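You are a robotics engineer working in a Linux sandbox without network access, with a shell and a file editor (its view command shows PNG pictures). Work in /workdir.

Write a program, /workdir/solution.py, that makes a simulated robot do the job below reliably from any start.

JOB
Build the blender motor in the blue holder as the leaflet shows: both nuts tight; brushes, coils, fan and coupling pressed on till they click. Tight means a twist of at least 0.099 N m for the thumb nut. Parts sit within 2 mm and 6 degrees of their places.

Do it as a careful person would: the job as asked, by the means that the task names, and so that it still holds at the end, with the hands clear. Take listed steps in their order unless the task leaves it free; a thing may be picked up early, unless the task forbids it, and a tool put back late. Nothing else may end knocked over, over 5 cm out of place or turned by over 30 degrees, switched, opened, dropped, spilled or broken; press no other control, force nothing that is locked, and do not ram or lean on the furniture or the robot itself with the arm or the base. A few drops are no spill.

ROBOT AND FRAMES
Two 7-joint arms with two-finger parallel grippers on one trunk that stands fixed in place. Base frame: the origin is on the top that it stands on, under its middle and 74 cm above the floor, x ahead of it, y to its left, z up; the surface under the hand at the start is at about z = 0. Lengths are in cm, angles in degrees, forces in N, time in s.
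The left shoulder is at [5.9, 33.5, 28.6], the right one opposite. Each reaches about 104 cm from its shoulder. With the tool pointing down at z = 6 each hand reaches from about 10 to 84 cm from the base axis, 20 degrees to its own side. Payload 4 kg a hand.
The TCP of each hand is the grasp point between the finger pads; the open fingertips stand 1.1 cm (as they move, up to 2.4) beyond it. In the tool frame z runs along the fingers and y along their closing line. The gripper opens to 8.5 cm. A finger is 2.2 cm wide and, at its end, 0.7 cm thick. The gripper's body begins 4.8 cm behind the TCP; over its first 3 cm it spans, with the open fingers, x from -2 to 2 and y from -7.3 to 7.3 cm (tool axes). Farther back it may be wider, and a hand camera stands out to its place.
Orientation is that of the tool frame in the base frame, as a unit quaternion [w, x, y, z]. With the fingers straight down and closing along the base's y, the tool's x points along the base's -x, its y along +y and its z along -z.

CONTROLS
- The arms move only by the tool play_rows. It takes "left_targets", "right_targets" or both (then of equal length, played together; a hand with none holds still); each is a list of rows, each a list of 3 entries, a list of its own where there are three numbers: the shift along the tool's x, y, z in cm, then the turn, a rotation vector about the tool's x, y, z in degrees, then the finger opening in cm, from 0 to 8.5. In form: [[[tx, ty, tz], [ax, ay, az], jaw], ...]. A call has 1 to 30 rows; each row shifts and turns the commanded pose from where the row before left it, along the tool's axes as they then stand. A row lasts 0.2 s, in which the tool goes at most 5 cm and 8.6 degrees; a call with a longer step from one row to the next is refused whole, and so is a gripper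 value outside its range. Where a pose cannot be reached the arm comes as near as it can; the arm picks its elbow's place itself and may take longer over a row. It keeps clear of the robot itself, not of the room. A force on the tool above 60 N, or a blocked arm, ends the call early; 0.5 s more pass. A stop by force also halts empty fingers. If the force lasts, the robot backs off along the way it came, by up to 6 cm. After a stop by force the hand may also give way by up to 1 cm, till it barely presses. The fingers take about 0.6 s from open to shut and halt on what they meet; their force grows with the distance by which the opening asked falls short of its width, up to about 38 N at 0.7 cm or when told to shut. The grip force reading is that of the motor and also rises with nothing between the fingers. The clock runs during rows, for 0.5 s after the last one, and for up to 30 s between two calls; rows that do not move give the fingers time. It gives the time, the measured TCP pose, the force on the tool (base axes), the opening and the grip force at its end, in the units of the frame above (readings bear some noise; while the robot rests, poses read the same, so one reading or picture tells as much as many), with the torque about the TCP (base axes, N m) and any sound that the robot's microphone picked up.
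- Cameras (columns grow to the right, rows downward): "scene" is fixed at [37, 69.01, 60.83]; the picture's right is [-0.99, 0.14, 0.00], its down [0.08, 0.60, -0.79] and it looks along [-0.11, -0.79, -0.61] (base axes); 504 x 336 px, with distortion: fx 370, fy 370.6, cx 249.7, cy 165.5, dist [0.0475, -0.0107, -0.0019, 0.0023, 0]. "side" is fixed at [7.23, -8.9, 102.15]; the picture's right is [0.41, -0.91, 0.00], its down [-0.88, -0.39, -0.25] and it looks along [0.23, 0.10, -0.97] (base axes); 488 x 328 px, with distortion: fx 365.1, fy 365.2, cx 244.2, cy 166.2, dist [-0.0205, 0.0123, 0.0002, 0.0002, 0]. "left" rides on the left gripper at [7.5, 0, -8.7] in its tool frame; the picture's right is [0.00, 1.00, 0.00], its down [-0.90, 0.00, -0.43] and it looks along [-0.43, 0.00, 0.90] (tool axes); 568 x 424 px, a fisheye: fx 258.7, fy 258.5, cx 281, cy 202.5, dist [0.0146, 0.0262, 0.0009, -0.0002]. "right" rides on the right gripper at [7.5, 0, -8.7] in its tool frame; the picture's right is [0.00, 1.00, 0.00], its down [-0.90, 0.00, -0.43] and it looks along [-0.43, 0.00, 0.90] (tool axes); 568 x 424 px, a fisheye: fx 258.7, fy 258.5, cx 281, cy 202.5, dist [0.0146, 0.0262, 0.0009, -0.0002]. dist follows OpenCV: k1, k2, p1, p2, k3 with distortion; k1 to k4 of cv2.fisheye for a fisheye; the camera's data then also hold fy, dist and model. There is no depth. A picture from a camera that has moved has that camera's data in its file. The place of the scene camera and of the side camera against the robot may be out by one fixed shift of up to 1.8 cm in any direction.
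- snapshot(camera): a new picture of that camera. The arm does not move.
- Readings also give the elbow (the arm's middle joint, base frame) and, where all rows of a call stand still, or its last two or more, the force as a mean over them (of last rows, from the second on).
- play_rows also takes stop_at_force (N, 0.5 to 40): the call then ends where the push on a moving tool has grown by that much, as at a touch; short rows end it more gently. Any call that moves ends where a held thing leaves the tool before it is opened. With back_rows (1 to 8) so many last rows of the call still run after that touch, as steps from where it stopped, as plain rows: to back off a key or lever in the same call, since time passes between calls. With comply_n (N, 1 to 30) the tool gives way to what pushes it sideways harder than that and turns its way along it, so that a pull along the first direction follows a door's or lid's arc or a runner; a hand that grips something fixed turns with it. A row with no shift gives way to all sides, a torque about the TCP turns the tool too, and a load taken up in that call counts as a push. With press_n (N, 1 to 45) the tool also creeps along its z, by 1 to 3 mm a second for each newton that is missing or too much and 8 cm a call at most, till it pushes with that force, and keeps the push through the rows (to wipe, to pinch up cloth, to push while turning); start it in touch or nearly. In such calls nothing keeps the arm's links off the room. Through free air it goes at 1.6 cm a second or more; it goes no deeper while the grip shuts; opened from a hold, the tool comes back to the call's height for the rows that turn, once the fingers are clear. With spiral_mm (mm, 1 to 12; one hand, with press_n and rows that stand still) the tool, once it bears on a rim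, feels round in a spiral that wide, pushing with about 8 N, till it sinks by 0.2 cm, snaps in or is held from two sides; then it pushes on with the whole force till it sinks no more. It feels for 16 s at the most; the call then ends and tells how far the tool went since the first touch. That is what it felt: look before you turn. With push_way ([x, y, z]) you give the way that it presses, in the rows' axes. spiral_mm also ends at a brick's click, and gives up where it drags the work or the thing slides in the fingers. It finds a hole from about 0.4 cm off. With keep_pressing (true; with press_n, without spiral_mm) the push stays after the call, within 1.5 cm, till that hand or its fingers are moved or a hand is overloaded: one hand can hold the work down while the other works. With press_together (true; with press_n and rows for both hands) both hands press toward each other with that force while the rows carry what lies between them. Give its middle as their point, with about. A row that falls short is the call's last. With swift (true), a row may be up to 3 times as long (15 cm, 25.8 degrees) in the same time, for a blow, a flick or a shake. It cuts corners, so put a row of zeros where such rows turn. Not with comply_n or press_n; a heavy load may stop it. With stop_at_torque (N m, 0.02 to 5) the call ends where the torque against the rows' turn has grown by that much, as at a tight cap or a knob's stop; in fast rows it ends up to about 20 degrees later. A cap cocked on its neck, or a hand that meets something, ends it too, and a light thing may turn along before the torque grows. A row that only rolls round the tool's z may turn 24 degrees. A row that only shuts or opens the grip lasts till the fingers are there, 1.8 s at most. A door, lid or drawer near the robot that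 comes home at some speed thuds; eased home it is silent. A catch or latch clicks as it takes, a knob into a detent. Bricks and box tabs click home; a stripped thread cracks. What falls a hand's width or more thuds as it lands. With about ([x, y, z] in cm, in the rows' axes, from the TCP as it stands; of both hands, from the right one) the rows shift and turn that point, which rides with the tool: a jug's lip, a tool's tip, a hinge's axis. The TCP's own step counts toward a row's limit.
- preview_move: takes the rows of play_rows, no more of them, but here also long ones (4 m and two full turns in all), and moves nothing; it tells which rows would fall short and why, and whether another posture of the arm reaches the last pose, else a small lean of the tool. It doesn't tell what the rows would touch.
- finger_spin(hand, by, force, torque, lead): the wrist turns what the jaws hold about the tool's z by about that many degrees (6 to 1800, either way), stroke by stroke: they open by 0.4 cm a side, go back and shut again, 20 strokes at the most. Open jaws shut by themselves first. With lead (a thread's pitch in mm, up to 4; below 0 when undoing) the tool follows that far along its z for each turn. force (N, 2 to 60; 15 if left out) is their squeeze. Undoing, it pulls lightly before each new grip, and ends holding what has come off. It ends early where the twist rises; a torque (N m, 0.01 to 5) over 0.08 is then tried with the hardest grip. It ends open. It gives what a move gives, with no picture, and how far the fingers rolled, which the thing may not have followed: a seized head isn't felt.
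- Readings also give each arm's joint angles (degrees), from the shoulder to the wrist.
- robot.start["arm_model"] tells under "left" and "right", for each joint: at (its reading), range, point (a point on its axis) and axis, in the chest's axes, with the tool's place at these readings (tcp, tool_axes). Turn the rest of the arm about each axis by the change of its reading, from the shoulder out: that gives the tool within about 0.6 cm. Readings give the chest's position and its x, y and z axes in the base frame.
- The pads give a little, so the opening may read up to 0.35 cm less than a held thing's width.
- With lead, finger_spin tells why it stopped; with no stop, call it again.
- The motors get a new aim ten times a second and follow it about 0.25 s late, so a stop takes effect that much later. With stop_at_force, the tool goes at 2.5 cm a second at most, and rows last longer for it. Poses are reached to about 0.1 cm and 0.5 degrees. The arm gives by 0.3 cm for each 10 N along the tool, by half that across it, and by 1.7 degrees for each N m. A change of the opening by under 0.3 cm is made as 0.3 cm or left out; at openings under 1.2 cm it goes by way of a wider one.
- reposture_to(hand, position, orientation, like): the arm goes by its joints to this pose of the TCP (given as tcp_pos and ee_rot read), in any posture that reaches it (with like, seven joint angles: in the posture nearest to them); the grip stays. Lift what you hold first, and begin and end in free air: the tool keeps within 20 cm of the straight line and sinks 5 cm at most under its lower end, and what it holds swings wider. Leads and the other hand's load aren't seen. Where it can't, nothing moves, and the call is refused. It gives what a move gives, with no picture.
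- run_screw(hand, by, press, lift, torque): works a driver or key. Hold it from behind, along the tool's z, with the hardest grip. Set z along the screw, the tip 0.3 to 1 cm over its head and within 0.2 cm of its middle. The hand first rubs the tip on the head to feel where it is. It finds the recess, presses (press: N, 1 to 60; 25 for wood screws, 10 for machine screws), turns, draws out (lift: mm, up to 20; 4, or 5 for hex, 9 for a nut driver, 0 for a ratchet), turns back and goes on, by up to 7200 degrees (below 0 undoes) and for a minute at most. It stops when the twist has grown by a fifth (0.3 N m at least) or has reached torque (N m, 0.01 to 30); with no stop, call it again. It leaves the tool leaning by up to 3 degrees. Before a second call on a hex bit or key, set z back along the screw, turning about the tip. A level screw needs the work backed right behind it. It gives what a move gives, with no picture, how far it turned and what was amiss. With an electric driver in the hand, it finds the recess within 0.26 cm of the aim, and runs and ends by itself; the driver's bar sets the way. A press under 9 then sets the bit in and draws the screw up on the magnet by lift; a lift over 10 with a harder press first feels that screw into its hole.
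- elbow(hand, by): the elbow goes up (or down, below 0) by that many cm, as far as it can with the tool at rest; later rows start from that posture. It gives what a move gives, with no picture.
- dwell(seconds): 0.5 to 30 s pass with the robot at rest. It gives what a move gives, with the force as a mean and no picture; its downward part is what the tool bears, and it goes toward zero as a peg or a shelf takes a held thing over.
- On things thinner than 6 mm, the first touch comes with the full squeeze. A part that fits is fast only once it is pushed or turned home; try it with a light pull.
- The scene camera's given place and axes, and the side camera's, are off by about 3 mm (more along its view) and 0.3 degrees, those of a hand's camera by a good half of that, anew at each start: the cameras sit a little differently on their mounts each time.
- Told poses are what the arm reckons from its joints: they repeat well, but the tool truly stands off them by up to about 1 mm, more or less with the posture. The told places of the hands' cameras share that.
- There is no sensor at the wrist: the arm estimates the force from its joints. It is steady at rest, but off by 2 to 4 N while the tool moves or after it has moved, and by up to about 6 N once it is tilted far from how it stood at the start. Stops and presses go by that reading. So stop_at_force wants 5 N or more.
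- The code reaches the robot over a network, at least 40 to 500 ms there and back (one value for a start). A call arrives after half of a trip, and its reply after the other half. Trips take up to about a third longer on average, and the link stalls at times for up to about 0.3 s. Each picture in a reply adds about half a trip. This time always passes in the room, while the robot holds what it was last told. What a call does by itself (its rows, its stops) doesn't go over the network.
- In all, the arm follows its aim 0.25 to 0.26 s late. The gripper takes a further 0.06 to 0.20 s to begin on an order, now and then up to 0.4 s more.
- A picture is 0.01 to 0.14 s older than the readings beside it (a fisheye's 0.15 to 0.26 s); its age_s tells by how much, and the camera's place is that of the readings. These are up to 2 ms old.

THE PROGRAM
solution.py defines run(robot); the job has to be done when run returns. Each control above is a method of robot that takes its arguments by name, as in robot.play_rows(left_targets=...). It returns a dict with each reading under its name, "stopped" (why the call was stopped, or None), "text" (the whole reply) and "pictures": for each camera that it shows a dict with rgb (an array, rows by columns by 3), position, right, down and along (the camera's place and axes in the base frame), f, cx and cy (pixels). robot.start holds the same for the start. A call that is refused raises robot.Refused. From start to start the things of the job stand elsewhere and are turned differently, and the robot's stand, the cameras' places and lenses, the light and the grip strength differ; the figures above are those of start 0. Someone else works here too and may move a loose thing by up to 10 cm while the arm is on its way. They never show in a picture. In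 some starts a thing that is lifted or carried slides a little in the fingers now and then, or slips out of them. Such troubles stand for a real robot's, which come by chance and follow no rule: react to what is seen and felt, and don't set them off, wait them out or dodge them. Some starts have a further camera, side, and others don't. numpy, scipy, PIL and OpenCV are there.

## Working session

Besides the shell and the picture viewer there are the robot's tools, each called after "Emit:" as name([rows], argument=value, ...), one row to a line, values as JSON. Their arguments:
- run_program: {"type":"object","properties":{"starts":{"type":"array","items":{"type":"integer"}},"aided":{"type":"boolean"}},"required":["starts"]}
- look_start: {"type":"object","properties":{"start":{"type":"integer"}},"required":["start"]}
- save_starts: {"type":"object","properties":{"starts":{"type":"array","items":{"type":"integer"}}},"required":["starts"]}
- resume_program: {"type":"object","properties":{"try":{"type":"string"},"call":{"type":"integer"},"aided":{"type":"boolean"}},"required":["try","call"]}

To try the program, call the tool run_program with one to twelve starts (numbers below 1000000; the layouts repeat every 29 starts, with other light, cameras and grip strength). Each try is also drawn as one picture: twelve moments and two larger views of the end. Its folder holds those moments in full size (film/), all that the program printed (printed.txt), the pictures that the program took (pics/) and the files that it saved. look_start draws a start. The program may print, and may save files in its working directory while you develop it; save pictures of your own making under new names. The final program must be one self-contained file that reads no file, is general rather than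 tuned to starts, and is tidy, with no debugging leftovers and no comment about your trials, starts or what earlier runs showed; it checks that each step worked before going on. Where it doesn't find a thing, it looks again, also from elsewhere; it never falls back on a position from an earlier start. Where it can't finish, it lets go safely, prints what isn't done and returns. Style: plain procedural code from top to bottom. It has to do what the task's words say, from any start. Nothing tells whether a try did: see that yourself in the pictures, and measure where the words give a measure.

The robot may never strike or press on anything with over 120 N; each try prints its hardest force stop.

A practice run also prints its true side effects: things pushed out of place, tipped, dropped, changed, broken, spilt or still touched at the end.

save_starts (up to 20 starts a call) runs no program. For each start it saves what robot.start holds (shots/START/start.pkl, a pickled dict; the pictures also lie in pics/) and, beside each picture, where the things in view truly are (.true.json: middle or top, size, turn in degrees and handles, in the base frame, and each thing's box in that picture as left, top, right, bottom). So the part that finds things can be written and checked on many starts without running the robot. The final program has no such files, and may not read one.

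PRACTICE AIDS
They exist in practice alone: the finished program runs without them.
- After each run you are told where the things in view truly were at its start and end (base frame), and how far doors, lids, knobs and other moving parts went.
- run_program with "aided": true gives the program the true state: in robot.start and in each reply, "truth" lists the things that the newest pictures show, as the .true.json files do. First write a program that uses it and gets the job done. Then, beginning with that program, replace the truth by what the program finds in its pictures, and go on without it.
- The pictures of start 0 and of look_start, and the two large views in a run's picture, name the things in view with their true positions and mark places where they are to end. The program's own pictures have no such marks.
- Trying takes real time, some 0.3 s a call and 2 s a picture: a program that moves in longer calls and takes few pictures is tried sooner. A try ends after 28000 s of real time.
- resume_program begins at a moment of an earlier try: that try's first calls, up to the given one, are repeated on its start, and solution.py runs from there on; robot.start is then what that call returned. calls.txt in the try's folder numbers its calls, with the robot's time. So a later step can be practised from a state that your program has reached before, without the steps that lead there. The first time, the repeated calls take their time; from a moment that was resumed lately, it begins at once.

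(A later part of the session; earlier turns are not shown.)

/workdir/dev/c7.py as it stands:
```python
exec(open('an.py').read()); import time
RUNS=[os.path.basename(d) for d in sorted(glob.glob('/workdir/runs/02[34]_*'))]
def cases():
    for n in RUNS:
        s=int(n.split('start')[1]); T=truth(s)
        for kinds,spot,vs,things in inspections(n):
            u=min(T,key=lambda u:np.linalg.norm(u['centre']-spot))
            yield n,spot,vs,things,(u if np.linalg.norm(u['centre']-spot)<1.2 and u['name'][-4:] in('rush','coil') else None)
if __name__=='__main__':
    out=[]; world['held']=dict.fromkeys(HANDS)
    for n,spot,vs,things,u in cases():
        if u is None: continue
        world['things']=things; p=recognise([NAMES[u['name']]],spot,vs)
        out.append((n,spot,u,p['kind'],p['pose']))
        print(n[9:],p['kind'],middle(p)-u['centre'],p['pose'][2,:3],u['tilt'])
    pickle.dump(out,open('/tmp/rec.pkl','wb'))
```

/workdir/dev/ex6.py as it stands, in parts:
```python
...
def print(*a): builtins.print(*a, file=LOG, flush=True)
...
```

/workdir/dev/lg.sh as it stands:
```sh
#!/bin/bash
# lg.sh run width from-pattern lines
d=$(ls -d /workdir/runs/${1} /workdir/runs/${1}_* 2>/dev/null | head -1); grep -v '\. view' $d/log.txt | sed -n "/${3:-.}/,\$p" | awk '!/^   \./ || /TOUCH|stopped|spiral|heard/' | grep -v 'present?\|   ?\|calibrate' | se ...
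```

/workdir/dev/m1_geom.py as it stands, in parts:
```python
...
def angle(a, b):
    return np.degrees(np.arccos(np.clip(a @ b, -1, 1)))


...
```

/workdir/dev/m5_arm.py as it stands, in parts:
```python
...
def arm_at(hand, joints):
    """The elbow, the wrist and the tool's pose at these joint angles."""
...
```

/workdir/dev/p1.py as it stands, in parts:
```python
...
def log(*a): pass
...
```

```bash
cd /workdir/dev && cat m6_find.py; cat an.py t5.py sub.py
```

```text
# ---------------------------------------------------------------- finding things by their colours

# For each material the mean and the spread of: log brightness, red over green, blue over green.
COLOURS = np.array([
    [0, 0, 0, 9, 9, 9], [-1.6, 0, 0.03, 0.42, 0.1, 0.08], [-0.8, 0.18, -0.38, 0.45, 0.17, 0.13], [-0.95, 0.5, -0.3, 0.4, 0.2, 0.13],
    [-0.65, 0.5, 0.02, 0.4, 0.25, 0.05], [-0.8, 0.62, -0.18, 0.33, 0.22, 0.12], [-0.95, 0.38, -0.13, 0.25, 0.12, 0.05],
    [-1.0, 0.02, -0.04, 0.35, 0.08, 0.07], [-0.45, -0.01, 0.01, 0.35, 0.06, 0.04], [-0.15, 0, 0, 0.24, 0.035, 0.035],
    [-0.2, 0.02, -0.06, 0.27, 0.035, 0.035], [-0.65, -0.19, 0.25, 0.2, 0.05, 0.06], [-0.5, -0.47, 0.25, 0.24, 0.08, 0.06],
    [-0.72, -0.28, -0.17, 0.27, 0.07, 0.05]], np.float32)
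MAT_COLOUR = np.float32([0.39, 0.55, 0.455])
BENCH = np.array([[-6, -62], [106, 62]])      # the part of the bench that is searched


def mat_colour(view):
    """The colour of the green mat in a view, which tells its exposure and its colour cast."""
    pixels = np.stack(np.meshgrid(np.arange(20, 548, 6), np.arange(4, 270, 6)), -1).reshape(-1, 2)
    eye, ways, colours = view['pose'][:3, 3], rays(view, pixels), sample(view['image'], pixels)
    spots = eye + ways * eye[2] / np.maximum(-ways[:, 2:], 1e-3)
    green = (colours[:, 1] > 1.15 * colours[:, 0]) & (colours[:, 1] > 1.03 * colours[:, 2]) & (colours[:, 1] > 0.15)
    middle_of_bench = (np.abs(spots[:, :2] - [50, 0]) < [50, 30]).all(1)
    usable = green & middle_of_bench if (green & middle_of_bench).sum() > 40 else green
    return np.median(colours[usable], 0) if usable.any() else MAT_COLOUR


def suitability(view):
    """How well each pixel suits each material, from 0 to 1 for the likeliest."""
    if 'suitability' not in view:
        red, green, blue = np.moveaxis(view['image'] * (MAT_COLOUR / mat_colour(view)), 2, 0)
        grey = (red + green + blue) / 3
        traits = np.stack([np.log(grey + 0.03), (red - green) / (grey + 0.1), (blue - green) / (grey + 0.1)], -1)
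        odds = np.stack([(1 + (((traits - row[:3]) / row[3:]) ** 2).sum(-1) / 6) ** -2.25 / row[3:].prod() ** 0.5 for row in COLOURS])
        view['suitability'] = odds / odds.max(0)
    return view['suitability']


def cover(view, things, materials=range(14)):
    """The pixels that the things' prisms of these materials cover, with a small margin."""
    mask = np.zeros(view['image'].shape[:2], np.uint8)
    for thing in things:
        for prism, rim in zip(thing['shape']['solids'], thing['shape']['rims']):
            pixels = project(view, apply(thing['pose'], rim))
            pixels = pixels[np.linalg.norm(pixels - view['centre'], axis=1) < 1.35 * view['focal'][0]]
            if prism[8] in materials and len(pixels):
                cv2.fillConvexPoly(mask, cv2.convexHull(np.rint(pixels).astype(np.int32)), 1)
    return cv2.dilate(mask, np.ones((3, 3), np.uint8)) > 0


def unblocked(view, things=()):
    """1 for the pixels that show neither the hand, nor these things, nor the picture's dark corners."""
    rows, columns = np.indices(view['image'].shape[:2])
    mask = (np.hypot(columns - view['centre'][0], rows - view['centre'][1]) < 1.05 * view['focal'][0]) & ~cover(view, view['hand'] + list(things))
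    mask[[0, 1, -2, -1]] = False
    return mask.astype(np.float32)


def bench_grid(cell, height):
    xs, ys = (np.arange(low, high, cell, dtype=np.float32) for low, high in BENCH.T)
    return np.stack(np.meshgrid(xs, ys, [height], indexing='ij'), -1)[:, :, 0]


def mean_over_views(views, maps, points):
    """The mean of the maps' values at points. A map holds a weight in its last channel; nearer views count more."""
    total = 0
    for view, values in zip(views, maps):
        seen = sample(values, project(view, points))
        weight = np.maximum(seen[..., -1:], 0) * np.minimum(45 ** 2 / ((points - view['pose'][:3, 3]) ** 2).sum(-1, keepdims=True), 1.5)
        total = total + np.concatenate([seen[..., :-1] * weight, weight], -1)
    return total[..., :-1] / (total[..., -1:] + 0.3)


def pattern(kind, lean):
    """What a fixture with its contents shows from above: groups of points, each with a height, a material and a weight."""
    random, groups = np.random.default_rng(0), []
    pieces = [(kind, lean, 1.0)] + [(name, shift(*place), 0.4 / len(CONTENTS[kind]) ** 0.5) for name, *place in CONTENTS[kind]]
    for name, pose, weight in pieces:
        tops = SHAPES[name]['faces'][SHAPES[name]['faces'][:, 5] > 0.5]
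        tops = tops[random.permutation(len(tops))[:int(120 * weight)]]
        groups += [(point, material, weight / len(tops)) for point, material in zip(apply(pose, tops[:, :3]), tops[:, 6].astype(int))]
    half = SHAPES[kind]['half'] + 1.0
    border = apply(lean, outline(box(half[0], half[1], 0, 0, MAT)[0], half[0] / 8)[0])
    return groups + [(point, MAT, 1 / len(border)) for point in border]


def find_fixture(kind, views):
    """The place on the bench where a fixture matches the views best, and how well its edges fit there."""
    cell, margin, lean = 0.6, 50, LEANING if kind == 'leaflet' else np.eye(4)
    points, layers = pattern(kind, lean), {}
    keys = [(round(point[2]) if point[2] < 3 else 3 * round(point[2] / 3), material) for point, material, _ in points]
    for material in {material for _, material in keys}:
        maps = [np.dstack([suitability(view)[material], view['unblocked']]) for view in views]
        for key in {key for key in keys if key[1] == material}:
            layers[key] = np.pad(mean_over_views(views, maps, bench_grid(cell, key[0]))[..., 0].astype(np.float32), margin)
    grid, best = bench_grid(cell, 0), (-1, None)
    for yaw in range(0, 360, 4):
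        score, steps = 0, np.rint(apply(turn(Z, yaw), [point for point, _, _ in points]) / cell).astype(int) + margin
        for (i, j, _), key, (_, _, weight) in zip(steps, keys, points):
            score += weight * layers[key][i:i + grid.shape[0], j:j + grid.shape[1]]
        if score.max() > best[0]:
            best = score.max(), frame(grid.reshape(-1, 3)[score.argmax()]) @ turn(Z, yaw)
    pose, quality = fit(SHAPES[kind], best[1] @ lean, views, [0.4, 0.4, 0.05, 0, 0, 2], world['things'])
    log('fixture', kind, best[0], best[1][:2, 3], heading(best[1][:3, 0]), '->', (pose @ inverse(lean))[:3, 3], heading(pose[:3, 0]), 'q', quality)  #dbg
    return pose, quality


def evidence(view, things):
    """For each material, by how much it explains each pixel better than the mat and the things do: from -1 to 1."""
    covers = np.array([cover(view, things, [material]) for material in range(len(COLOURS))])
    covers[MAT] = ~minimum_filter(covers.any(0), 9)
    return (suitability(view) - (suitability(view) * covers).max(0)) * view['unblocked']


def likely_spots(kinds, views):
    """The spots where the views show something of these kinds' colours that no known thing explains, the clearest first."""
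    cell, things = 0.3, standing()
    materials = np.unique(np.concatenate([SHAPES[kind]['solids'][:, 8] for kind in kinds])).astype(int)
    maps = [np.dstack([evidence(view, things)[materials].max(0), view['unblocked']]) for view in views]
    grids = np.array([bench_grid(cell, height) for height in (0.6, 1.2, 1.9)])
    size = max(0.3, 0.3 * SHAPES[kinds[0]]['reach']) / cell
    layers = [mean_over_views(views, maps, grid)[..., 0] for grid in grids]
    scores = np.array([cv2.GaussianBlur(layer, (0, 0), size) - cv2.GaussianBlur(layer, (0, 0), 4 * size) for layer in layers])
    peaks = (scores == maximum_filter(scores, (5, 7, 7))) & (scores > 0.3)
    spots, scores = grids[peaks], scores[peaks]
    free = np.all([gap(thing['shape'], apply(inverse(thing['pose']), spots)) > 0.3 for thing in things if thing['kind'] in BULKY], 0)
    return [spots[index] for index in np.argsort(-scores) if free[index]]


@lru_cache(None)
def facets(kind):
    """Some points on a part's faces, their materials, directions all round, and how much each point shows toward each of these."""
    shape, random = SHAPES[kind], np.random.default_rng(0)
    rows = shape['faces'][random.permutation(len(shape['faces']))[:240]]
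    height, yaw = np.linspace(-0.99, 0.99, 100), 2.4 * np.arange(100)
    ways = np.column_stack([np.sqrt(1 - height ** 2) * np.cos(yaw), np.sqrt(1 - height ** 2) * np.sin(yaw), height])
    shown = np.array([np.maximum(rows[:, 3:6] @ way, 0) * ~hidden(rows[:, :3], 50 * way, [new_thing(kind, np.eye(4))]) for way in ways])
    return rows[:, :3].astype(np.float32), rows[:, 6].astype(int), ways, shown / shown.sum(1).mean()


def colour_match(kind, poses, views, maps):
    """How well the views' evidence speaks for a part at each of the poses: from about -1 to 1."""
    (points, materials, ways, shown), total = facets(kind), 0
    spread = points @ poses[:, :3, :3].transpose(0, 2, 1) + poses[:, None, :3, 3]
    for view, values in zip(views, maps):
        toward_eye = ((view['pose'][:3, 3] - spread.mean(1))[:, None] @ poses[:, :3, :3])[:, 0]
        pixels = np.clip(np.rint(project(view, spread)), 0, np.array(values.shape[:0:-1]) - 1).astype(int)
        total += (values[materials, pixels[..., 1], pixels[..., 0]] * shown[(toward_eye @ ways.T).argmax(1)]).sum(1)
    return total / len(views)


def floor_height(spot):
    """The height of the bench, or of a tray's floor, under a spot."""
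    floors = [thing for thing in world['things'] if 'tray' in thing['kind']]
    return 0.4 * any(gap(tray['shape'], apply(inverse(tray['pose']), spot) * [1, 1, 0] + 0.2 * Z) < 0 for tray in floors)


def best_match(kind, attitude, spot, views, maps, resting):
    """The pose near a spot at which a part's colours match best: resting in this attitude, or free and only about in it."""
    shape, random, floor = SHAPES[kind], np.random.default_rng(0), floor_height(spot)
    centres = spot + 0.3 * shape['reach'] * random.normal(size=(900, 3))
    turns = Rotation.from_rotvec(random.uniform(-np.pi, np.pi, (900, 1)) * Z)
    for spread in (1, 0.7, 0.5, 0.35, 0.25, 0.15):
        poses = np.tile(np.eye(4), (len(centres), 1, 1))
        poses[:, :3, :3] = turns.as_matrix() @ attitude[:3, :3]
        poses[:, :3, 3] = centres - poses[:, :3, :3] @ shape['middle']
        if resting:
            poses[:, 2, 3] = floor - lowest(new_thing(kind, attitude))
        scores = colour_match(kind, poses, views, maps) + 0.25 * turns.apply(Z)[:, 2]
        parents = np.repeat(np.argsort(-scores)[:15], 20)
        noise = spread * random.normal(size=(300, 6)) * (np.arange(300) % 20 > 0)[:, None] * [1, 1, 1, not resting, not resting, 1]
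        centres, turns = centres[parents] + 0.15 * shape['reach'] * noise[:, :3], Rotation.from_rotvec(0.3 * noise[:, 3:]) * turns[parents]
    return poses[scores.argmax()]


def at_rest(kind, pose):
    """The pose made level if it nearly is. A round part that does not stand is rolled till its y axis is level."""
    centre = frame(apply(pose, SHAPES[kind]['middle']))
    if kind in EITHER_WAY_UP and pose[2, 2] < 0:
        pose = centre @ turn(pose[:3, 0], 180) @ inverse(centre) @ pose
    up = pose[2, :3]
    if kind not in TWO_FOLD and abs(up[2]) < 0.97:
        pose = pose @ turn(Z, heading(up))
    nearest = pose[:3, np.abs(pose[2, :3]).argmax()] * np.sign(pose[2, np.abs(pose[2, :3]).argmax()])
    return centre @ turn(unit(np.cross(nearest, Z)), angle(nearest, Z)) @ inverse(centre) @ pose if nearest[2] > 0.98 else pose


def recognise(kinds, spot, views, guess=None):
    """The part of one of these kinds that close views show at a spot, or None. A part that is guessed to be there is tried too."""
    things, best, part = standing(), 0.5, None
    if guess is not None:
        pose, quality = fit(guess['shape'], guess['pose'], views, usual_slack(guess), things)
        log('   ? guess', guess['kind'], quality)  #dbg
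        if quality > SEEN:
            best, part = quality + 0.2, {**guess, 'pose': pose}
            part['dbg'] = 9, quality, best  #dbg
    maps = [evidence(view, things) for view in views]
    for view, values in zip(views, maps):
        eye, pixels = view['pose'][:3, 3], np.argwhere(view['unblocked'].T)
        pixels = pixels[np.linalg.norm(pixels - project(view, spot), axis=1) < 45]
        ways = rays(view, pixels)
        behind = hidden(eye + ways * (eye[2] - spot[2]) / np.maximum(-ways[:, 2:], 0.1), eye, things)
        values[:, pixels[behind, 1], pixels[behind, 0]] = 0
    for kind, attitude, resting in product(kinds, ATTITUDES, (True, False)):
        shape, pose = SHAPES[kind], best_match(kind, attitude, spot, views, maps, resting)
        pose, _ = fit(shape, pose, views, [0.15, 0.15, 0.05, 0, 0, 6] if resting else [0.1] * 3 + [4] * 3, things, 6)
        pose, quality = fit(shape, at_rest(kind, pose), views, [0.05] * 3 + [0, 0, 2], things, 3)
        match = colour_match(kind, pose[None], views, maps)[0]
        score = 0.5 * min(match, 0.6) + quality - 0.5 * abs(clearance(new_thing(kind, pose), things)) - 0.05 * (not resting)
        log('   ?', kind, resting, np.round(pose[2, :3], 2), apply(pose, SHAPES[kind]['middle']), 'match', match, 'q', quality, score)  #dbg
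        if score > best:
            best, part = score, new_thing(kind, pose)
            part['dbg'] = match, quality, score  #dbg
    if part is not None and guess is not None and distance(part['pose'], guess['pose']) < 0.2 and guess.get('fast'):
        part['fast'] = True
    return part


import os,sys
_d='/workdir/dev/'
exec(''.join(open(f).read() for f in sorted(__import__('glob').glob(_d+'m[0-9]*_*.py')))+open(_d+'dbg.py').read())
def log(*a): pass
def stream(fn):
    out=[]
    with open(fn,'rb') as f:
        while True:
            try: out.append(pickle.load(f))
            except EOFError: return out
def rundir(n): return sorted(glob.glob(f'/workdir/runs/{n}*'))[-1]
def views(n):
    V=stream(rundir(n)+'/views.pkl')
    class Lazy(dict):
        def __missing__(s,k):
            if k=='image': return s['rgb'].astype(np.float32)/255
            if k=='hand': return [hand_at(s['tool'],s['opening'])]
            raise KeyError(k)
    return [Lazy(v) for v in V]
def full(v): return {**v,'image':v['image'],'hand':v['hand']}
def fits(n): return stream(rundir(n)+'/fits.pkl')
def survey(n):
    V=[full(v) for v in views(n)]; T,M=pickle.load(open(rundir(n)+'/truth.pkl','rb'))
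    for v in V: v['pose']=v['tool']@M[v['side']]
    return V
NAMES={'wound stator':'stator','wound rotor':'rotor','brush plate':'plate','bridge bracket':'bridge','shaft bearing':'bearing','long spacer':'long spacer','short spacer':'short spacer','thumb nut':'nut','carbon brush':'brush','choke coil':'coil'}
def truth(start):
    out=[]
    for f in sorted(glob.glob(f'/workdir/shots/{start%29}/pics/*.true.json')):
        d=json.load(open(f)); d=d if isinstance(d,list) else d['things']
        for t in d:
            if t['name'] in NAMES and not any(t['name']==u['name'] and t['centre']==u['centre'] for u in out): out.append(t)
    return out
def true_things(start):
    T=truth(start); tp=lambda t: shift(t['centre'][0],t['centre'][1],t['foot_top_z'][0])@turn(Z,t['yaw'])
    out=[new_thing(NAMES[t['name']],tp(t)) for t in T if NAMES[t['name']] not in('brush','coil')]
    g=lambda k:[t['pose'] for t in out if t['kind']==k]
    WT=g('stator')[0]@shift(5,4.75,-0.4); L=g('long spacer'); BT=max(L,key=lambda p:p[:3,3]@L[0][:3,1])@shift(z=-0.4)
    return out+[new_thing('white tray',WT),new_thing('blue tray',BT),new_thing('stand',g('rotor')[0]@shift(z=-0.7)),new_thing('fan',WT@shift(5,4.75,0.4)),new_thing('coupling',BT@shift(6.45,6.15,0.4))]
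MN='HOLE DARK BRASS COPPER RED ORANGE BROWN IRON STEEL WHITE CREAM BLUE SKY MAT'.split()

def inspections(n):
    V=views(n); out=[]
    for kinds,spot,ids,things in stream(rundir(n)+'/inspect.pkl'):
        vs=[full(V[i]) for i in ids]; T=[new_thing(k,p) for k,p in things]
        for v in vs: v['unblocked']=unblocked(v,[t for t in T if t['kind']=='leaflet'])
        out.append((kinds,spot,vs,T))
    return out
exec(open('an.py').read())
n=sys.argv[1]; ids=eval(sys.argv[2]); P=np.array(eval(sys.argv[3]),float); size=float(sys.argv[4]); kinds=sys.argv[5].split(',') if len(sys.argv)>5 else []
V=views(n); print(len(V))
sheet([overlay(full(V[i]),[new_thing(k,p) for k,p in V[i]['things'] if k in kinds and np.linalg.norm(p[:3,3]-P)<size],P,size,400,text=str(i)) for i in ids],4)
def sub(fn, a, b):
    s=open(fn).read(); assert s.count(a)==1, (fn, s.count(a), a); open(fn,'w').write(s.replace(a,b,1))
def subdef(fn, name, new):
    import re
    s=open(fn).read(); m=re.search(r'^def %s\(.*?(?=^\n\n|\Z)'%name, s, re.S|re.M); assert m,(fn,name)
    open(fn,'w').write(s[:m.start()]+new.strip('\n')+'\n'+s[m.end():])
```

```bash
cd /workdir/runs; ls; for s in 1 2 3 5 11 13; do echo == $s; grep -B3 -m2 'refused' 027_start$s*/log.txt | cut -c1-330; done 2>/dev/null | head -70
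```

```text
003_start26
004_start26
005_start26
006_start19
007_start19
008_start19
008_start24
009_start11
010_start11
011_start11
012_start11
013_start11
014_start11
015_start11
016_start11
017_start11
018_start11
019_start11
020_start11
021_start29
022_start32
022_start34
022_start41
022_start56
023_start0
023_start5
024_start59
024_start60
024_start61
024_start62
024_start64
024_start65
024_start66
024_start67
024_start68
024_start69
024_start70
024_start71
025_start1
025_start11
026_start11
027_start0
027_start1
027_start11
027_start13
027_start2
027_start3
027_start5
027_start7
028_start0
== 1
027_start1/log.txt-grip bearing 23 moved [-0.01 -0.02 -0.01] q 0.697 | wide [ 0.03 -0.02 -0.07] [-0.02  0.66 -0.  ] q 0.713 | true [-0.04 -0.08  0.03] 0
027_start1/log.txt-   . 118 t256 play r 5  [28.11  8.06 20.1 ] F [ 1.  0. -0.] w 2.21 42.4   
027_start1/log.txt-   . 119 t259 repo r 0  [32.72  5.8  47.36] F [0. 2. 0.] w 2.21 42.6 [-58 -10 -95  80 -20  71  17]  
027_start1/log.txt:refused it found no way there; nothing moved [ -91.6  -33.4 -132.9   90.8  -26.    67.2   33. ] [ -5.55  16.77 -48.97  73.59  -5.4   71.22  -8.55] [ 37.47  41.86  -7.    64.99   4.9   73.22 -29.33]
027_start1/log.txt:refused it found no way there; nothing moved [-58.1 -10.4 -94.8  80.4 -20.2  71.1  17.4] [-10.13  14.59 -50.88  67.39  -7.87  78.57  -5.67] [ 37.84  39.59  -6.96  54.39   4.47  86.05 -28.74]
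--
027_start11/log.txt-grip plate 90 moved [-0.01 -0.03 -0.  ] q 0.726 | wide [-0.01 -0.03 -0.  ] [ 0.19  0.05 -0.11] q 0.734 | true [-0.02 -0.11  0.06] 1
027_start11/log.txt-   . 414 t757 play l 5  [29.06 -8.82 20.05] F [ 1. -0. -0.] w 5.69 34.3   
027_start11/log.txt-   . 415 t760 repo l 0  [32.88 -6.11 48.33] F [-0. -0. -0.] w 5.69 34.3 [-56 -13 -90  79 -24  72 -31]  
027_start11/log.txt:refused it found no way there; nothing moved [ -92.8  -34.9 -133.    88.5  -26.7   68.3  -34.8] [ -6.16  16.32 -48.99  72.73  -5.82  71.63 -40.7 ] [ 37.16  41.93  -6.99  64.85   4.62  73.29 -43.66]
027_start11/log.txt:refused it found no way there; nothing moved [-56.3 -12.9 -89.5  79.2 -23.6  72.4 -30.6] [ -9.38  13.38 -48.23  66.72  -9.7   79.26 -36.86] [ 37.53  39.67  -6.95  54.24   4.21  86.12 -43.13]
--
027_start13/log.txt-   . view 31 right
027_start13/log.txt-grip long spacer 31 moved [-0. -0. -0.] q 0.477 | wide [-0.05 -0.01  0.08] [0.01 1.01 0.  ] q 0.487 | true [-0.11  0.01  0.23] 0
027_start13/log.txt-   . 134 t294 repo r 0  [32.42 14.12 53.64] F [-2.  0. -1.] w 1.2 43.6 [-60 -14 -98  73 -26  64  26]  
027_start13/log.txt:refused it found no way there; nothing moved [ -99.5  -47.8 -142.    94.1  -36.1   50.9   31.8] [ -7.66  22.48 -51.12  56.45  -8.89  73.51  12.29] [38.27 57.61 -5.68 37.62  4.72 84.82  2.54]
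027_start13/log.txt:refused it found no way there; nothing moved [-60.  -13.8 -98.5  73.4 -26.2  64.2  25.9] [-10.78  21.75 -52.07  53.46 -10.78  76.72  14.31] [38.43 57.29 -5.64 33.51  4.65 89.24  2.73]
== 2
   . view 130 right
grip brush 130 moved [-0.05 -0.01 -0.01] q 0.726 | wide [-0.07 -0.01  0.02] [ 0.01  1.81 -0.04] q 0.766 | true [ 0.    0.04 -0.01] 90
   . 630 t1195 repo r 0  [42.06 -6.75 39.69] F [-2. -1. -1.] w 1.72 36.5 [ -97  -19 -101   84  -34   83   58]  
refused it found no way there; nothing moved [-140.4  -57.6 -143.7   84.2  -35.6   81.3    6.7] [-45.6   22.25 -59.16  86.88 -27.96  79.09 101.87] [  1.79  62.18 -16.89  88.21 -24.15  77.99 149.45]
refused it found no way there; nothing moved [ -97.   -19.1 -100.9   83.9  -33.6   82.6   57.9] [-48.57  14.33 -60.58  85.95 -29.95  86.31  99.53] [ -0.14  47.75 -20.27  88.   -26.3   90.03 141.17]
== 3
grip stator 55 moved [-0.01 -0.01  0.01] q 0.853 | wide [-0.01 -0.01  0.01] [ 0.04  0.18 -0.11] q 0.853 | true [-0.01  0.07  0.09] 0
   . 244 t444 play l 5  [ 18.84 -21.34  20.09] F [ 0. -1. -2.] w 4.79 34.0   
   . 245 t447 repo l 0  [ 41.21 -38.63  30.06] F [ 0. -1. -1.] w 4.79 33.2 [  55   44  -30   68 -114  -38  -92]  
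refused it found no way there; nothing moved [  57.9   44.   -38.3   69.9 -153.4  -74.7 -106.6] [ 51.13  42.96 -22.65  67.39 -74.49  -0.46 -78.66] [ 44.36  41.92  -6.99  64.87   4.42  73.78 -50.72]
refused it found no way there; nothing moved [  55.    44.3  -29.9   67.7 -114.2  -37.5  -92.5] [ 51.58  42.75 -22.25  63.22 -74.79   3.87 -78.41] [ 44.74  39.65  -6.95  54.26   4.02  86.61 -50.24]
== 5
grip bearing 23 moved [-0.01 -0.01 -0.01] q 0.752 | wide [ 0.07 -0.02 -0.11] [-0.01  0.16 -0.  ] q 0.783 | true [ 0.01 -0.07  0.07] 0
   . 98 t245 play r 5  [29.89 10.07 20.04] F [-2.  1.  0.] w 2.21 37.9   
   . 99 t248 repo r 0  [33.15  6.81 49.19] F [-2. -0.  1.] w 2.21 38.0 [-60 -12 -97  77 -20  72  17]  
refused it found no way there; nothing moved [ -96.1  -35.6 -137.    85.4  -25.3   68.9   31.7] [ -7.08  15.91 -50.35  72.04  -5.09  71.47  -8.91] [ 37.43  41.67  -7.03  65.36   5.01  72.75 -29.22]
refused it found no way there; nothing moved [-60.3 -11.6 -96.8  76.7 -19.6  72.4  16.6] [-11.25  13.88 -51.9   65.75  -7.52  78.98  -6.01] [ 37.8   39.36  -6.99  54.81   4.57  85.56 -28.61]
== 11
grip plate 90 moved [-0.01 -0.03 -0.  ] q 0.726 | wide [-0.01 -0.03 -0.  ] [ 0.19  0.05 -0.11] q 0.734 | true [-0.02 -0.11  0.06] 1
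   . 414 t757 play l 5  [29.06 -8.82 20.05] F [ 1. -0. -0.] w 5.69 34.3   
   . 415 t760 repo l 0  [32.88 -6.11 48.33] F [-0. -0. -0.] w 5.69 34.3 [-56 -13 -90  79 -24  72 -31]  
refused it found no way there; nothing moved [ -92.8  -34.9 -133.    88.5  -26.7   68.3  -34.8] [ -6.16  16.32 -48.99  72.73  -5.82  71.63 -40.7 ] [ 37.16  41.93  -6.99  64.85   4.62  73.29 -43.66]
refused it found no way there; nothing moved [-56.3 -12.9 -89.5  79.2 -23.6  72.4 -30.6] [ -9.38  13.38 -48.23  66.72  -9.7   79.26 -36.86] [ 37.53  39.67  -6.95  54.24   4.21  86.12 -43.13]
== 13
   . view 31 right
grip long spacer 31 moved [-0. -0. -0.] q 0.477 | wide [-0.05 -0.01  0.08] [0.01 1.01 0.  ] q 0.487 | true [-0.11  0.01  0.23] 0
   . 134 t294 repo r 0  [32.42 14.12 53.64] F [-2.  0. -1.] w 1.2 43.6 [-60 -14 -98  73 -26  64  26]  
refused it found no way there; nothing moved [ -99.5  -47.8 -142.    94.1  -36.1   50.9   31.8] [ -7.66  22.48 -51.12  56.45  -8.89  73.51  12.29] [38.27 57.61 -5.68 37.62  4.72 84.82  2.54]
refused it found no way there; nothing moved [-60.  -13.8 -98.5  73.4 -26.2  64.2  25.9] [-10.78  21.75 -52.07  53.46 -10.78  76.72  14.31] [38.43 57.29 -5.64 33.51  4.65 89.24  2.73]
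```

```bash
cd /workdir/dev && cat x2.py p1.py; cat > r1.py <<'EOF'
exec(open('an.py').read())
import re
def tilt(h,j): 
    p=arm_at(h,np.array(j,float))[2]; return p
for d in sorted(glob.glob('/workdir/runs/027*')):
    last={}
    for l in open(d+'/log.txt'):
        m=re.match(r'\s+\. (\d+) t\d+ repo (\w) 0\s+\[(.*?)\] F \[.*?\] w (\S+) (\S+) \[(.*?)\]',l)
        if m:
            h={'l':'left','r':'right'}[m[2]]; j=np.array(m[6].split(),float); held=float(m[5])>20
            p=tilt(h,j)
            if held and h in last:
                q=last[h]
                a=angle(p[2,:3],q[2,:3]); 
                if a>8: print(d[-8:],'ok  ',m[1],h,'tilt from down %.0f -> %.0f  change %.0f'%(angle(-q[:3,2],Z),angle(-p[:3,2],Z),a), p[:3,3].round(0))
            last[h]=p; lh=h
        if l.startswith('refused'):
            a,b,c=[np.array(x.split(),float) for x in re.findall(r'\[(.*?)\]',l)]
            p=tilt(lh,b); q=last[lh]; s=tilt(lh,a)
            print(d[-8:],'REF ',lh,'start %.0f from %.0f -> %.0f change %.0f'%(angle(-s[:3,2],Z),angle(-q[:3,2],Z),angle(-p[:3,2],Z),angle(p[2,:3],q[2,:3])),q[:3,3].round(0),p[:3,3].round(0))
EOF
python3 r1.py | uniq | awk '!s[$0]++' | head -70
```

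```text
def run(robot):
    world.update(robot=robot, reading=robot.start, things=[new_thing('trunk', frame())], lost=[], clicked=False, held=dict.fromkeys(HANDS), jaw=dict.fromkeys(HANDS, 8.5))
    world['aim'] = {hand: tool(hand) for hand in HANDS}
    travel('left', [parking('left')])
    hand = 'right'
    def go(like):
        like = np.array(like, float); pose = arm_at(hand, like)[2]
        q = np.roll(Rotation.from_matrix(pose[:3, :3]).as_quat(), 1)
        t0 = time.time()
        try:
            r = act('reposture_to', hand=hand, position=pose[:3, 3].tolist(), orientation=q.tolist(), like=like.tolist())
            log('GO', like.round(0), '->', np.array(r[hand + '_joint angles']).round(0), pose[:3, 3].round(0), '%.1f' % (time.time() - t0))
        except robot.Refused as e: log('GO', like.round(0), 'REFUSED', e, pose[:3, 3].round(0), '%.1f' % (time.time() - t0))
    A, B = np.array([30, 35, -8, 76, 4, 68, 30]), np.array([-92, -33, -133, 91, -26, 67, 33])
    go(A)
    for s in np.linspace(0, 1, 7)[1:]: go(A + s * (B - A))
    for s in np.linspace(1, 0, 7)[1:]: go(A + s * (B - A))
    go(B); go(A); go(A + 0.66 * (B - A)); go(A + 0.33 * (B - A)); go(A)
    C = np.array([30, 35, -8, 76, -150, -68, -120])
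    for s in np.linspace(0, 1, 7)[1:]: go(A + s * (C - A))
    for s in np.linspace(1, 0, 7)[1:]: go(A + s * (C - A))
    go(C); go(A)
    for d in ([0, 0, 0, 0, 0, 0, 130], [0, 0, 0, 0, 0, 0, -190], [0, 0, 0, 0, 0, -50, 0], [0, 0, 0, 0, 80, 0, 0], [-100, 0, 0, 0, 0, 0, 0], [0, -15, 0, -40, 0, 30, 0]):
        go(A + d); go(A)
exec(open('c7.py').read().replace("__main__","x"))
import time
def log(*a): pass
world['held']=dict.fromkeys(HANDS)
for n in RUNS:
    if len(sys.argv)>1 and n.split('start')[1] not in sys.argv[1].split(','): continue
    kinds,spot,vs,things=inspections(n)[-1]
    things=[t for t in things if t['kind'] not in('brush','coil')]+[new_thing(k,at_rest(k,p)) for m,_,u,k,p in pickle.load(open('/tmp/rec.pkl','rb')) if m==n]
    world['things']=things; world['holder']=[t for t in things if t['kind']=='holder'][0]
    for p in things:
        if p['kind'] in('brush','coil'):
            t0=time.time(); print(n[9:],p['kind'],middle(p).round(0)[:2],end=': '); old=p['pose']
            for k in range(5):
                plan=plan_regrip(p)
                if not plan: print('NONE',end=' '); break
                print(plan['hand'][0],'%.0f g%d t%d o%.1f c%.2f p%.1f'%plan['dbg'],end=' > '); p['pose']=plan['goal']
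                if p['pose'][2,2]>0.9: break
            p['pose']=old; print(' %.0fs'%(time.time()-t0))
7_start0 REF  left start 0 from 0 -> 35 change 35 [ 30. -21.   9.] [ 38. -12.  34.]
7_start0 ok   489 left tilt from down 60 -> 47  change 46 [ 33. -34.  17.]
7_start0 ok   490 left tilt from down 47 -> 38  change 37 [ 34. -32.  18.]
7_start0 ok   491 left tilt from down 38 -> 30  change 38 [ 40. -13.  20.]
7_start0 ok   567 right tilt from down 52 -> 49  change 32 [11. 15. 20.]
7_start0 ok   568 right tilt from down 49 -> 46  change 33 [14.  8. 19.]
7_start0 ok   569 right tilt from down 46 -> 43  change 32 [17. -2. 19.]
7_start0 ok   570 right tilt from down 43 -> 38  change 30 [ 23. -11.  20.]
7_start0 ok   693 left tilt from down 1 -> 26  change 25 [ 29. -20.  41.]
7_start0 ok   694 left tilt from down 26 -> 35  change 16 [ 27. -10.  51.]
7_start0 REF  left start 0 from 35 -> 24 change 16 [ 27. -10.  51.] [29. -5. 40.]
7_start0 ok   695 left tilt from down 35 -> 24  change 15 [30. -4. 44.]
7_start0 ok   696 left tilt from down 24 -> 0  change 24 [25. -0. 28.]
7_start0 ok   1261 left tilt from down 30 -> 35  change 19 [43. -1. 19.]
7_start0 ok   1262 left tilt from down 35 -> 40  change 22 [43. -1. 19.]
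7_start0 ok   1263 left tilt from down 40 -> 47  change 25 [42. -0. 18.]
7_start0 ok   1264 left tilt from down 47 -> 54  change 29 [43. -1. 19.]
7_start0 ok   1265 left tilt from down 54 -> 60  change 33 [43. -1. 20.]
7_start0 ok   1347 right tilt from down 31 -> 37  change 27 [ 51. -36.  19.]
7_start0 ok   1348 right tilt from down 37 -> 44  change 30 [ 54. -34.  19.]
7_start0 ok   1349 right tilt from down 44 -> 52  change 33 [ 57. -32.  19.]
7_start0 ok   1350 right tilt from down 52 -> 60  change 36 [ 60. -31.  20.]
7_start1 ok   119 right tilt from down 0 -> 30  change 30 [35.  6. 48.]
7_start1 REF  right start 0 from 30 -> 30 change 21 [35.  6. 48.] [45.  1. 45.]
7_start1 REF  right start 29 from 30 -> 31 change 21 [35.  6. 48.] [45. -1. 50.]
7_start1 REF  right start 29 from 30 -> 32 change 20 [35.  6. 48.] [44. -2. 54.]
7_start1 REF  right start 29 from 30 -> 30 change 19 [35.  6. 48.] [42. -3. 57.]
7_start1 REF  right start 29 from 30 -> 21 change 13 [35.  6. 48.] [31. -5. 55.]
7_start1 REF  right start 29 from 30 -> 37 change 16 [35.  6. 48.] [42. -1. 55.]
7_start1 REF  right start 29 from 30 -> 36 change 16 [35.  6. 48.] [41. -1. 55.]
7_start1 REF  right start 29 from 30 -> 35 change 15 [35.  6. 48.] [40. -2. 57.]
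7_start1 REF  right start 29 from 30 -> 36 change 15 [35.  6. 48.] [39. -3. 60.]
7_start1 REF  right start 29 from 30 -> 35 change 13 [35.  6. 48.] [38. -3. 61.]
7_start1 REF  right start 29 from 30 -> 48 change 20 [35.  6. 48.] [46.  2. 56.]
7_start1 REF  right start 29 from 30 -> 44 change 16 [35.  6. 48.] [43.  2. 57.]
7_start1 REF  right start 29 from 30 -> 43 change 14 [35.  6. 48.] [41.  2. 58.]
7_start1 REF  right start 29 from 30 -> 42 change 13 [35.  6. 48.] [40.  2. 60.]
7_start1 REF  right start 29 from 30 -> 43 change 14 [35.  6. 48.] [39.  1. 63.]
7_start1 REF  right start 29 from 30 -> 43 change 14 [35.  6. 48.] [38.  0. 66.]
7_start1 REF  right start 29 from 30 -> 49 change 21 [35.  6. 48.] [46.  2. 58.]
7_start1 REF  right start 29 from 30 -> 45 change 17 [35.  6. 48.] [43.  2. 59.]
7_start1 REF  right start 29 from 30 -> 44 change 15 [35.  6. 48.] [41.  2. 60.]
7_start1 REF  right start 29 from 30 -> 43 change 14 [35.  6. 48.] [40.  1. 62.]
7_start1 REF  right start 29 from 30 -> 43 change 14 [35.  6. 48.] [39.  1. 65.]
7_start1 REF  right start 29 from 30 -> 44 change 15 [35.  6. 48.] [38. -1. 67.]
7_start1 REF  right start 29 from 30 -> 50 change 22 [35.  6. 48.] [46.  1. 60.]
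7_start1 REF  right start 29 from 30 -> 46 change 17 [35.  6. 48.] [43.  1. 61.]
7_start1 REF  right start 29 from 30 -> 44 change 16 [35.  6. 48.] [41.  1. 62.]
7_start1 REF  right start 29 from 30 -> 44 change 15 [35.  6. 48.] [40.  1. 63.]
7_start1 REF  right start 29 from 30 -> 44 change 15 [35.  6. 48.] [38. -0. 66.]
7_start1 REF  right start 29 from 30 -> 44 change 15 [35.  6. 48.] [37. -1. 69.]
7_start1 REF  right start 29 from 30 -> 51 change 23 [35.  6. 48.] [46. -0. 62.]
7_start1 REF  right start 29 from 30 -> 47 change 18 [35.  6. 48.] [43.  0. 63.]
7_start1 REF  right start 29 from 30 -> 45 change 16 [35.  6. 48.] [41.  0. 64.]
7_start1 REF  right start 29 from 30 -> 44 change 15 [35.  6. 48.] [39.  0. 65.]
7_start1 REF  right start 29 from 30 -> 45 change 15 [35.  6. 48.] [38. -1. 68.]
7_start1 REF  right start 29 from 30 -> 45 change 16 [35.  6. 48.] [36. -2. 70.]
7_start1 REF  right start 29 from 30 -> 52 change 24 [35.  6. 48.] [46. -1. 64.]
7_start1 REF  right start 29 from 30 -> 48 change 19 [35.  6. 48.] [43. -0. 65.]
7_start1 REF  right start 29 from 30 -> 46 change 17 [35.  6. 48.] [41. -0. 66.]
7_start1 REF  right start 29 from 30 -> 45 change 16 [35.  6. 48.] [39. -1. 67.]
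7_start1 REF  right start 29 from 30 -> 45 change 16 [35.  6. 48.] [37. -2. 69.]
7_start1 REF  right start 29 from 30 -> 46 change 16 [35.  6. 48.] [36. -3. 72.]
7_start1 REF  right start 29 from 30 -> 53 change 25 [35.  6. 48.] [46. -2. 67.]
7_start1 REF  right start 29 from 30 -> 49 change 20 [35.  6. 48.] [42. -1. 67.]
7_start1 REF  right start 29 from 30 -> 47 change 18 [35.  6. 48.] [40. -1. 68.]
7_start1 REF  right start 29 from 30 -> 46 change 17 [35.  6. 48.] [38. -1. 69.]
7_start1 REF  right start 29 from 30 -> 46 change 17 [35.  6. 48.] [37. -2. 71.]
7_start1 REF  right start 29 from 30 -> 47 change 17 [35.  6. 48.] [35. -4. 74.]
7_start1 REF  right start 29 from 30 -> 55 change 27 [35.  6. 48.] [46. -3. 69.]
```

```bash
cd /workdir/dev && grep -n 'TROUBLE\|=== step' ../runs/027_start13/log.txt | cut -c1-90 | sed -n '1,40p' | paste - - | column -t | cut -c1-170; ./lg.sh 027_start13 190 'step brush' 90
```

```text
=== step brush 0 call 529
plan brush ('right', [10.8 , 1. , 60 , 0.45, 0.81, 0.9]), 'to', [57., 31., 0.]), [0., 0., 1.]))
refused it found no way there; nothing moved [29.5 -23.2 78.8 84.5 23.2 99.3 152.5] [44.48 24.11 31.51 58.84 -58.28 2.84 13.68] [59.47 71.41 -15.79 33.19 -139.77 -93.62 -125.14]
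fit brush [121, 122] [49.67 12.58 1.21] moved [-0.04 -0.08 0.02] [-1.07 0 -0.] q 0.587
fit brush [121, 122, 123] [49.67 12.59 1.23] moved [0 0.01 0.01] [-0.22 0 -0.] q 0.594
grip brush 124 moved [-0.01 0 -0.] q 0.589 | wide [0.06 -0.02 -0.09] [-0.01 0.74 -0.] q 0.638 | true [0.03 0.01 -0.06] 90
grip brush 126 moved [0 -0.01 -0.] q 0.519 | wide [-0.19 -0.05 0.22] [-0.01 -1.21 -0.03] q 0.752 | true [0.05 -0.06 0.03] 0
settle [0 0.08 0.02]
truth carbon brush off [0.03 0.08 0.05] tilt 0 yaw -120.0 z [0.0, 1.7]
left [-0.03 0.02 -0.08] mouth 0.4
truth carbon brush off [0.03 0.08 0.05] tilt 0 yaw -120.0 z [0.0, 1.7]
fit brush [127, 128] [57. 31.12 -0.11] moved [0.02 0.11 -0.08] [0 0 0.15] q 0.746
truth carbon brush off [0 -0.03 0.12] tilt 0 yaw -120.0 z [0.0, 1.6]
=== step brush 1 call 568
plan brush ('left', [1.14, 0 , 0 , 0 , 0.75, 0.9]), 'to', [55., 12., 7.]), [-0., 0., 1.]))
fit brush [129, 130] [57.01 31.13 -0.12] moved [0.01 0.01 -0.] [0 0 -0.43] q 0.672
fit brush [129, 130, 131] [57. 31.12 -0.1] moved [-0.01 -0.01 0.01] [0 0 0.04] q 0.589
grip brush 132 moved [-0.07 0 -0.02] q 0.486 | wide [-0.06 0.02 -0.06] [0.01 -3.2 0.01] q 0.609 | true [0.03 0.03 -0.11] 0
grip brush 134 moved [-0.01 0 -0.] q 0.462 | wide [-0.02 -0.02 0.] [-0.02 -0.36 0.] q 0.478 | true [0.08 -0.01 -0.09] 0
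fit holder [133, 134] [54.98 9.91 0.02] moved [-0.08 -0.09 -0.01] [-0.09 -0.13 0.21] q 0.633
settle [-0.02 0.01 0.03]
 . 601 t1095 play l 4 {'stop_at_force': 5} [55.06 11.62 10.82] F [-1. 2. 1.] w 1.2 43.6 3 : TOUCH; 
truth carbon brush off [0.05 -0.11 0.09] tilt 0 yaw -180.0 z [7.9, 9.5]
left [0.08 -0.02 1.19] mouth 1.0
grip brush 136 moved [-0.01 0 -0.] q 0.521 | wide [0 -0.01 -0.01] [0 0.36 -0.] q 0.517 | true [0.12 -0.02 -0.1] 0
fit holder [135, 136] [55.01 9.92 0.02] moved [0.02 0.01 -0.] [-0.11 0.07 -0.18] q 0.618
settle [-0.02 -0.02 -0.02]
 . 611 t1106 play l 4 {'stop_at_force': 5} [55.09 11.64 10.82] F [-1. 2. 0.] w 1.2 44.5 2 : TOUCH; 
truth carbon brush off [0.02 -0.14 0.09] tilt 0 yaw -180.0 z [7.9, 9.5]
left [0.08 -0.02 1.2] mouth 1.0
 . 612 t1123 play l 6 {'press_n': 8, , 'spiral_mm': 3} [55.22 11.4 10.83] F [-2. 3. 7.] w 1.2 43.3 the left tool went since the first touch: [0.11, -0.23, 0.02]
 . 613 t1124 play l 4 {'stop_at_force': 5} [55.13 11.37 10.83] F [-3. 2. -2.] w 1.2 43.4 3 : TOUCH; 
truth carbon brush off [0.07 -0.07 0.08] tilt 0 yaw 180.0 z [7.9, 9.5]
left [-0.09 -0.02 1.21] mouth 1.0
 . 614 t1141 play l 6 {'press_n': 8, , 'spiral_mm': 3} [55.34 11.24 10.83] F [-3. 1. 6.] w 1.2 44.2 the left tool went since the first touch: [0.19, -0.04, 0.01]
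 . 615 t1142 play l 4 {'stop_at_force': 5} [55.35 11.21 10.83] F [0 1. -0.] w 1.2 43.7 2 : TOUCH; 
truth carbon brush off [-0.04 -0.09 0.08] tilt 0 yaw 180.0 z [7.9, 9.5]
left [0.02 -0.04 1.21] mouth 1.0
grip brush 138 moved [0 0 0.] q 0.524 | wide [0.01 -0.01 -0.01] [-0.01 -0.36 -0.01] q 0.534 | true [0.14 0 -0.14] 0
fit holder [137, 138] [54.98 9.94 0.03] moved [-0.02 0.03 0.01] [0.02 0.09 0.05] q 0.649
settle [0.03 -0.07 0.02]
 . 625 t1153 play l 4 {'stop_at_force': 5} [55.37 11.18 10.86] F [-2. 2. 0.] w 1.2 43.4 2 : TOUCH; 
truth carbon brush off [0.04 -0.08 0.05] tilt 0 yaw -180.0 z [7.9, 9.5]
left [0.05 -0.07 1.23] mouth 1.0
 . 626 t1170 play l 6 {'press_n': 8, , 'spiral_mm': 3} [55.53 11.21 10.85] F [-6. 2. 9.] w 1.2 43.5 the left tool went since the first touch: [0.14, 0.02, 0.01]
 . 627 t1172 play l 4 {'stop_at_force': 5} [55.53 11.24 10.85] F [-4. 0 1.] w 1.2 43.9 2 : TOUCH; 
truth carbon brush off [0 -0.12 0.06] tilt 1 yaw -179.0 z [7.9, 9.5]
left [-0.01 0.03 1.22] mouth 1.0
 . 628 t1189 play l 6 {'press_n': 8, , 'spiral_mm': 3} [55.52 11.29 10.79] F [-4. 2. 5.] w 1.2 43.7 the left tool went since the first touch: [-0.1, 0.06, -0.05]
 . 629 t1190 play l 4 {'stop_at_force': 5} [55.56 11.3 10.82] F [-1. 1. 0.] w 1.2 43.6 2 : TOUCH; 
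truth carbon brush off [-0.04 -0.09 0.09] tilt 0 yaw -180.0 z [7.9, 9.5]
left [0.03 0.03 1.19] mouth 1.0
TROUBLE the brush did not go in
=== step brush 2 call 630
grip brush 140 moved [0 -0.01 0.01] q 0.562 | wide [-0.05 -0.02 0.09] [-0.03 -0.2 0.02] q 0.667 | true [0.11 0.03 -0.09] 0
settle [-0.08 0 -0.01]
truth carbon brush off [0.1 0.01 0.09] tilt 0 yaw -90.0 z [0.1, 1.7]
left [0 -0.01 -0.02] mouth 0.4
truth carbon brush off [0.1 0.01 0.09] tilt 0 yaw -90.0 z [0.1, 1.7]
fit brush [141, 142] [57.05 31. -0.09] moved [0.05 0.01 -0.12] [0 0 0.28] q 0.717
truth carbon brush off [0.05 0 0.1] tilt 0 yaw -90.0 z [0.0, 1.6]
plan brush ('left', [1.11, 0 , 0 , 0 , 0.75, 0.9]), 'to', [55., 12., 7.]), [-0., 0., 1.]))
fit brush [143, 144] [57.05 30.99 -0.1] moved [0 -0.01 -0.01] [0 0 -0.12] q 0.686
fit brush [143, 144, 145] [57.02 30.99 -0.09] moved [-0.03 0 0.01] [0 0 0.11] q 0.619
grip brush 146 moved [-0.02 0 -0.] q 0.605 | wide [-0.04 -0.03 -0.] [-0.06 -0.83 0.02] q 0.677 | true [0.05 -0.02 -0.05] 0
grip brush 148 moved [-0.04 -0.01 -0.01] q 0.562 | wide [-0.08 -0.03 0.03] [-0.05 0.12 0.02] q 0.668 | true [0.09 -0.05 -0.15] 0
fit holder [147, 148] [54.98 9.95 0.03] moved [0 0.01 0.] [0.04 0.18 0.18] q 0.639
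settle [-0.02 0.04 -0.01]
 . 674 t1245 play l 4 {'stop_at_force': 5} [54.99 11.66 10.75] F [-1. -1. -1.] w 1.2 43.7 3 : TOUCH; 
truth carbon brush off [0 -0.09 0.06] tilt 0 yaw 180.0 z [7.8, 9.4]
left [0 0 1.12] mouth 1.0
grip brush 150 moved [0 -0.01 0.] q 0.621 | wide [-0.02 -0.02 0.03] [-0.04 0.13 0.01] q 0.667 | true [0.09 -0.01 -0.07] 0
fit holder [149, 150] [54.99 9.91 0.04] moved [0.01 -0.04 0.01] [0 0.01 -0.18] q 0.645
settle [0 0.04 -0.06]
 . 684 t1256 play l 4 {'stop_at_force': 5} [55.1 11.63 10.78] F [-1. 1. -2.] w 1.2 44.2 3 : TOUCH; 
truth carbon brush off [-0.02 -0.17 0.03] tilt 0 yaw 180.0 z [7.8, 9.5]
left [0.1 0.01 1.14] mouth 1.0
 . 685 t1259 play l 6 {'press_n': 8, , 'spiral_mm': 3} [54.98 11.8 9.52] F [-2. 1. -1.] w 1.2 43.0 6 : it sank and bears again, or is held from two sides; the left tool went since the first 
truth carbon brush off [-0.01 -0.15 0.05] tilt 0 yaw 180.0 z [6.6, 8.2]
left [0 0.01 -0.08] mouth 1.0
pressed [0.11 0.21 -0.27] False
truth carbon brush off [-0.02 -0.17 0.14] tilt 1 yaw 179.0 z [6.5, 8.1]
fit brush [151, 152] [55.05 11.88 6.76] moved [0.03 0.13 0.11] [0 0 -0.37] q 0.528
truth carbon brush off [0.04 0.02 -0.15] tilt 6 yaw -180.0 z [6.5, 8.3]
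=== step brush 3 call 699
fit brush [153, 154] [55.14 11.99 6.73] moved [0.09 0.1 -0.03] [0 0 -0.] q 0.602
fit brush [155, 156] [55.11 12.01 6.63] moved [-0.03 0.02 -0.1] [0.01 0 -1.76] q 0.687
truth carbon brush off [-0.01 -0.11 -0.02] tilt 6 yaw -180.0 z [6.5, 8.3]
=== step brush 4 call 720
fit brush [157, 158] [55.04 11.98 6.53] moved [-0.07 -0.03 -0.1] [0 0 0.] q 0.64bash: column: command not found
```

```bash
cd /workdir/dev && cat dbg.py | head -30; python3 t5.py 027_start13 "[133,134,137,138,151,152,155,156]" "[55,11,8]" 5 brush,plate,rotor; ls -t /tmp/*.png /workdir/dev/*.png 2>/dev/null | head -2
```

```text
import pickle, numpy as np, cv2, sys, json, glob
np.set_printoptions(precision=3, suppress=True, linewidth=170)
def mkview(pic, fix=None):
    return {'image': pic['rgb'].astype(np.float32)/255, 'pose': camera_pose(pic) if fix is None else camera_pose(pic) @ fix, 'focal': np.array([pic['f'], pic['fy']]), 'centre': np.array([pic['cx'], pic['cy']]), 'dist': pic['dist'], 'hand': []}
def overlay(view, things, P=None, size=None, n=400, others=(), gamma=0.8, text=''):
    if P is None: P = middle(things[0])
    if size is None: size = 2.5 * things[0]['shape']['reach']
    c = view['pose'][:3, 3]; d = unit(P - c)
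    r = unit(np.cross(view['pose'][:3, 1], d)); dn = np.cross(d, r)
    if dn[2] > 0.05: r, dn = -r, -dn
    g = (np.arange(n) - (n - 1) / 2) / n * size
    im = sample(view['image'], project(view, P + g[None, :, None] * r + g[:, None, None] * dn))
    im = (np.clip(im, 0, 1)[:, :, ::-1] ** gamma * 255).astype(np.uint8).copy()
    D = np.linalg.norm(P - c)
    for t in things:
        e = visible_edges(t['shape'], t['pose'], view, list(others) + [u for u in things if u is not t])
        q = apply(t['pose'], e[:, :3]) - c; q = q * (D / (q @ d))[:, None]
        for a, b in zip(q @ r, q @ dn):
            cv2.circle(im, (int(round((a / size * n + (n - 1) / 2) * 16)), int(round((b / size * n + (n - 1) / 2) * 16))), 14, (255, 0, 255), -1, cv2.LINE_AA, 4)
    cv2.putText(im, text, (3, 14), 0, 0.45, (0, 255, 255), 1, cv2.LINE_AA)
    return im
def sheet(ims, cols, fn='/tmp/v.png'):
    ims = list(ims)
    while len(ims) % cols: ims.append(ims[0] * 0)
    cv2.imwrite(fn, np.vstack([np.hstack(ims[i:i + cols]) for i in range(0, len(ims), cols)]))
204
/tmp/v.png
/tmp/a.png
```

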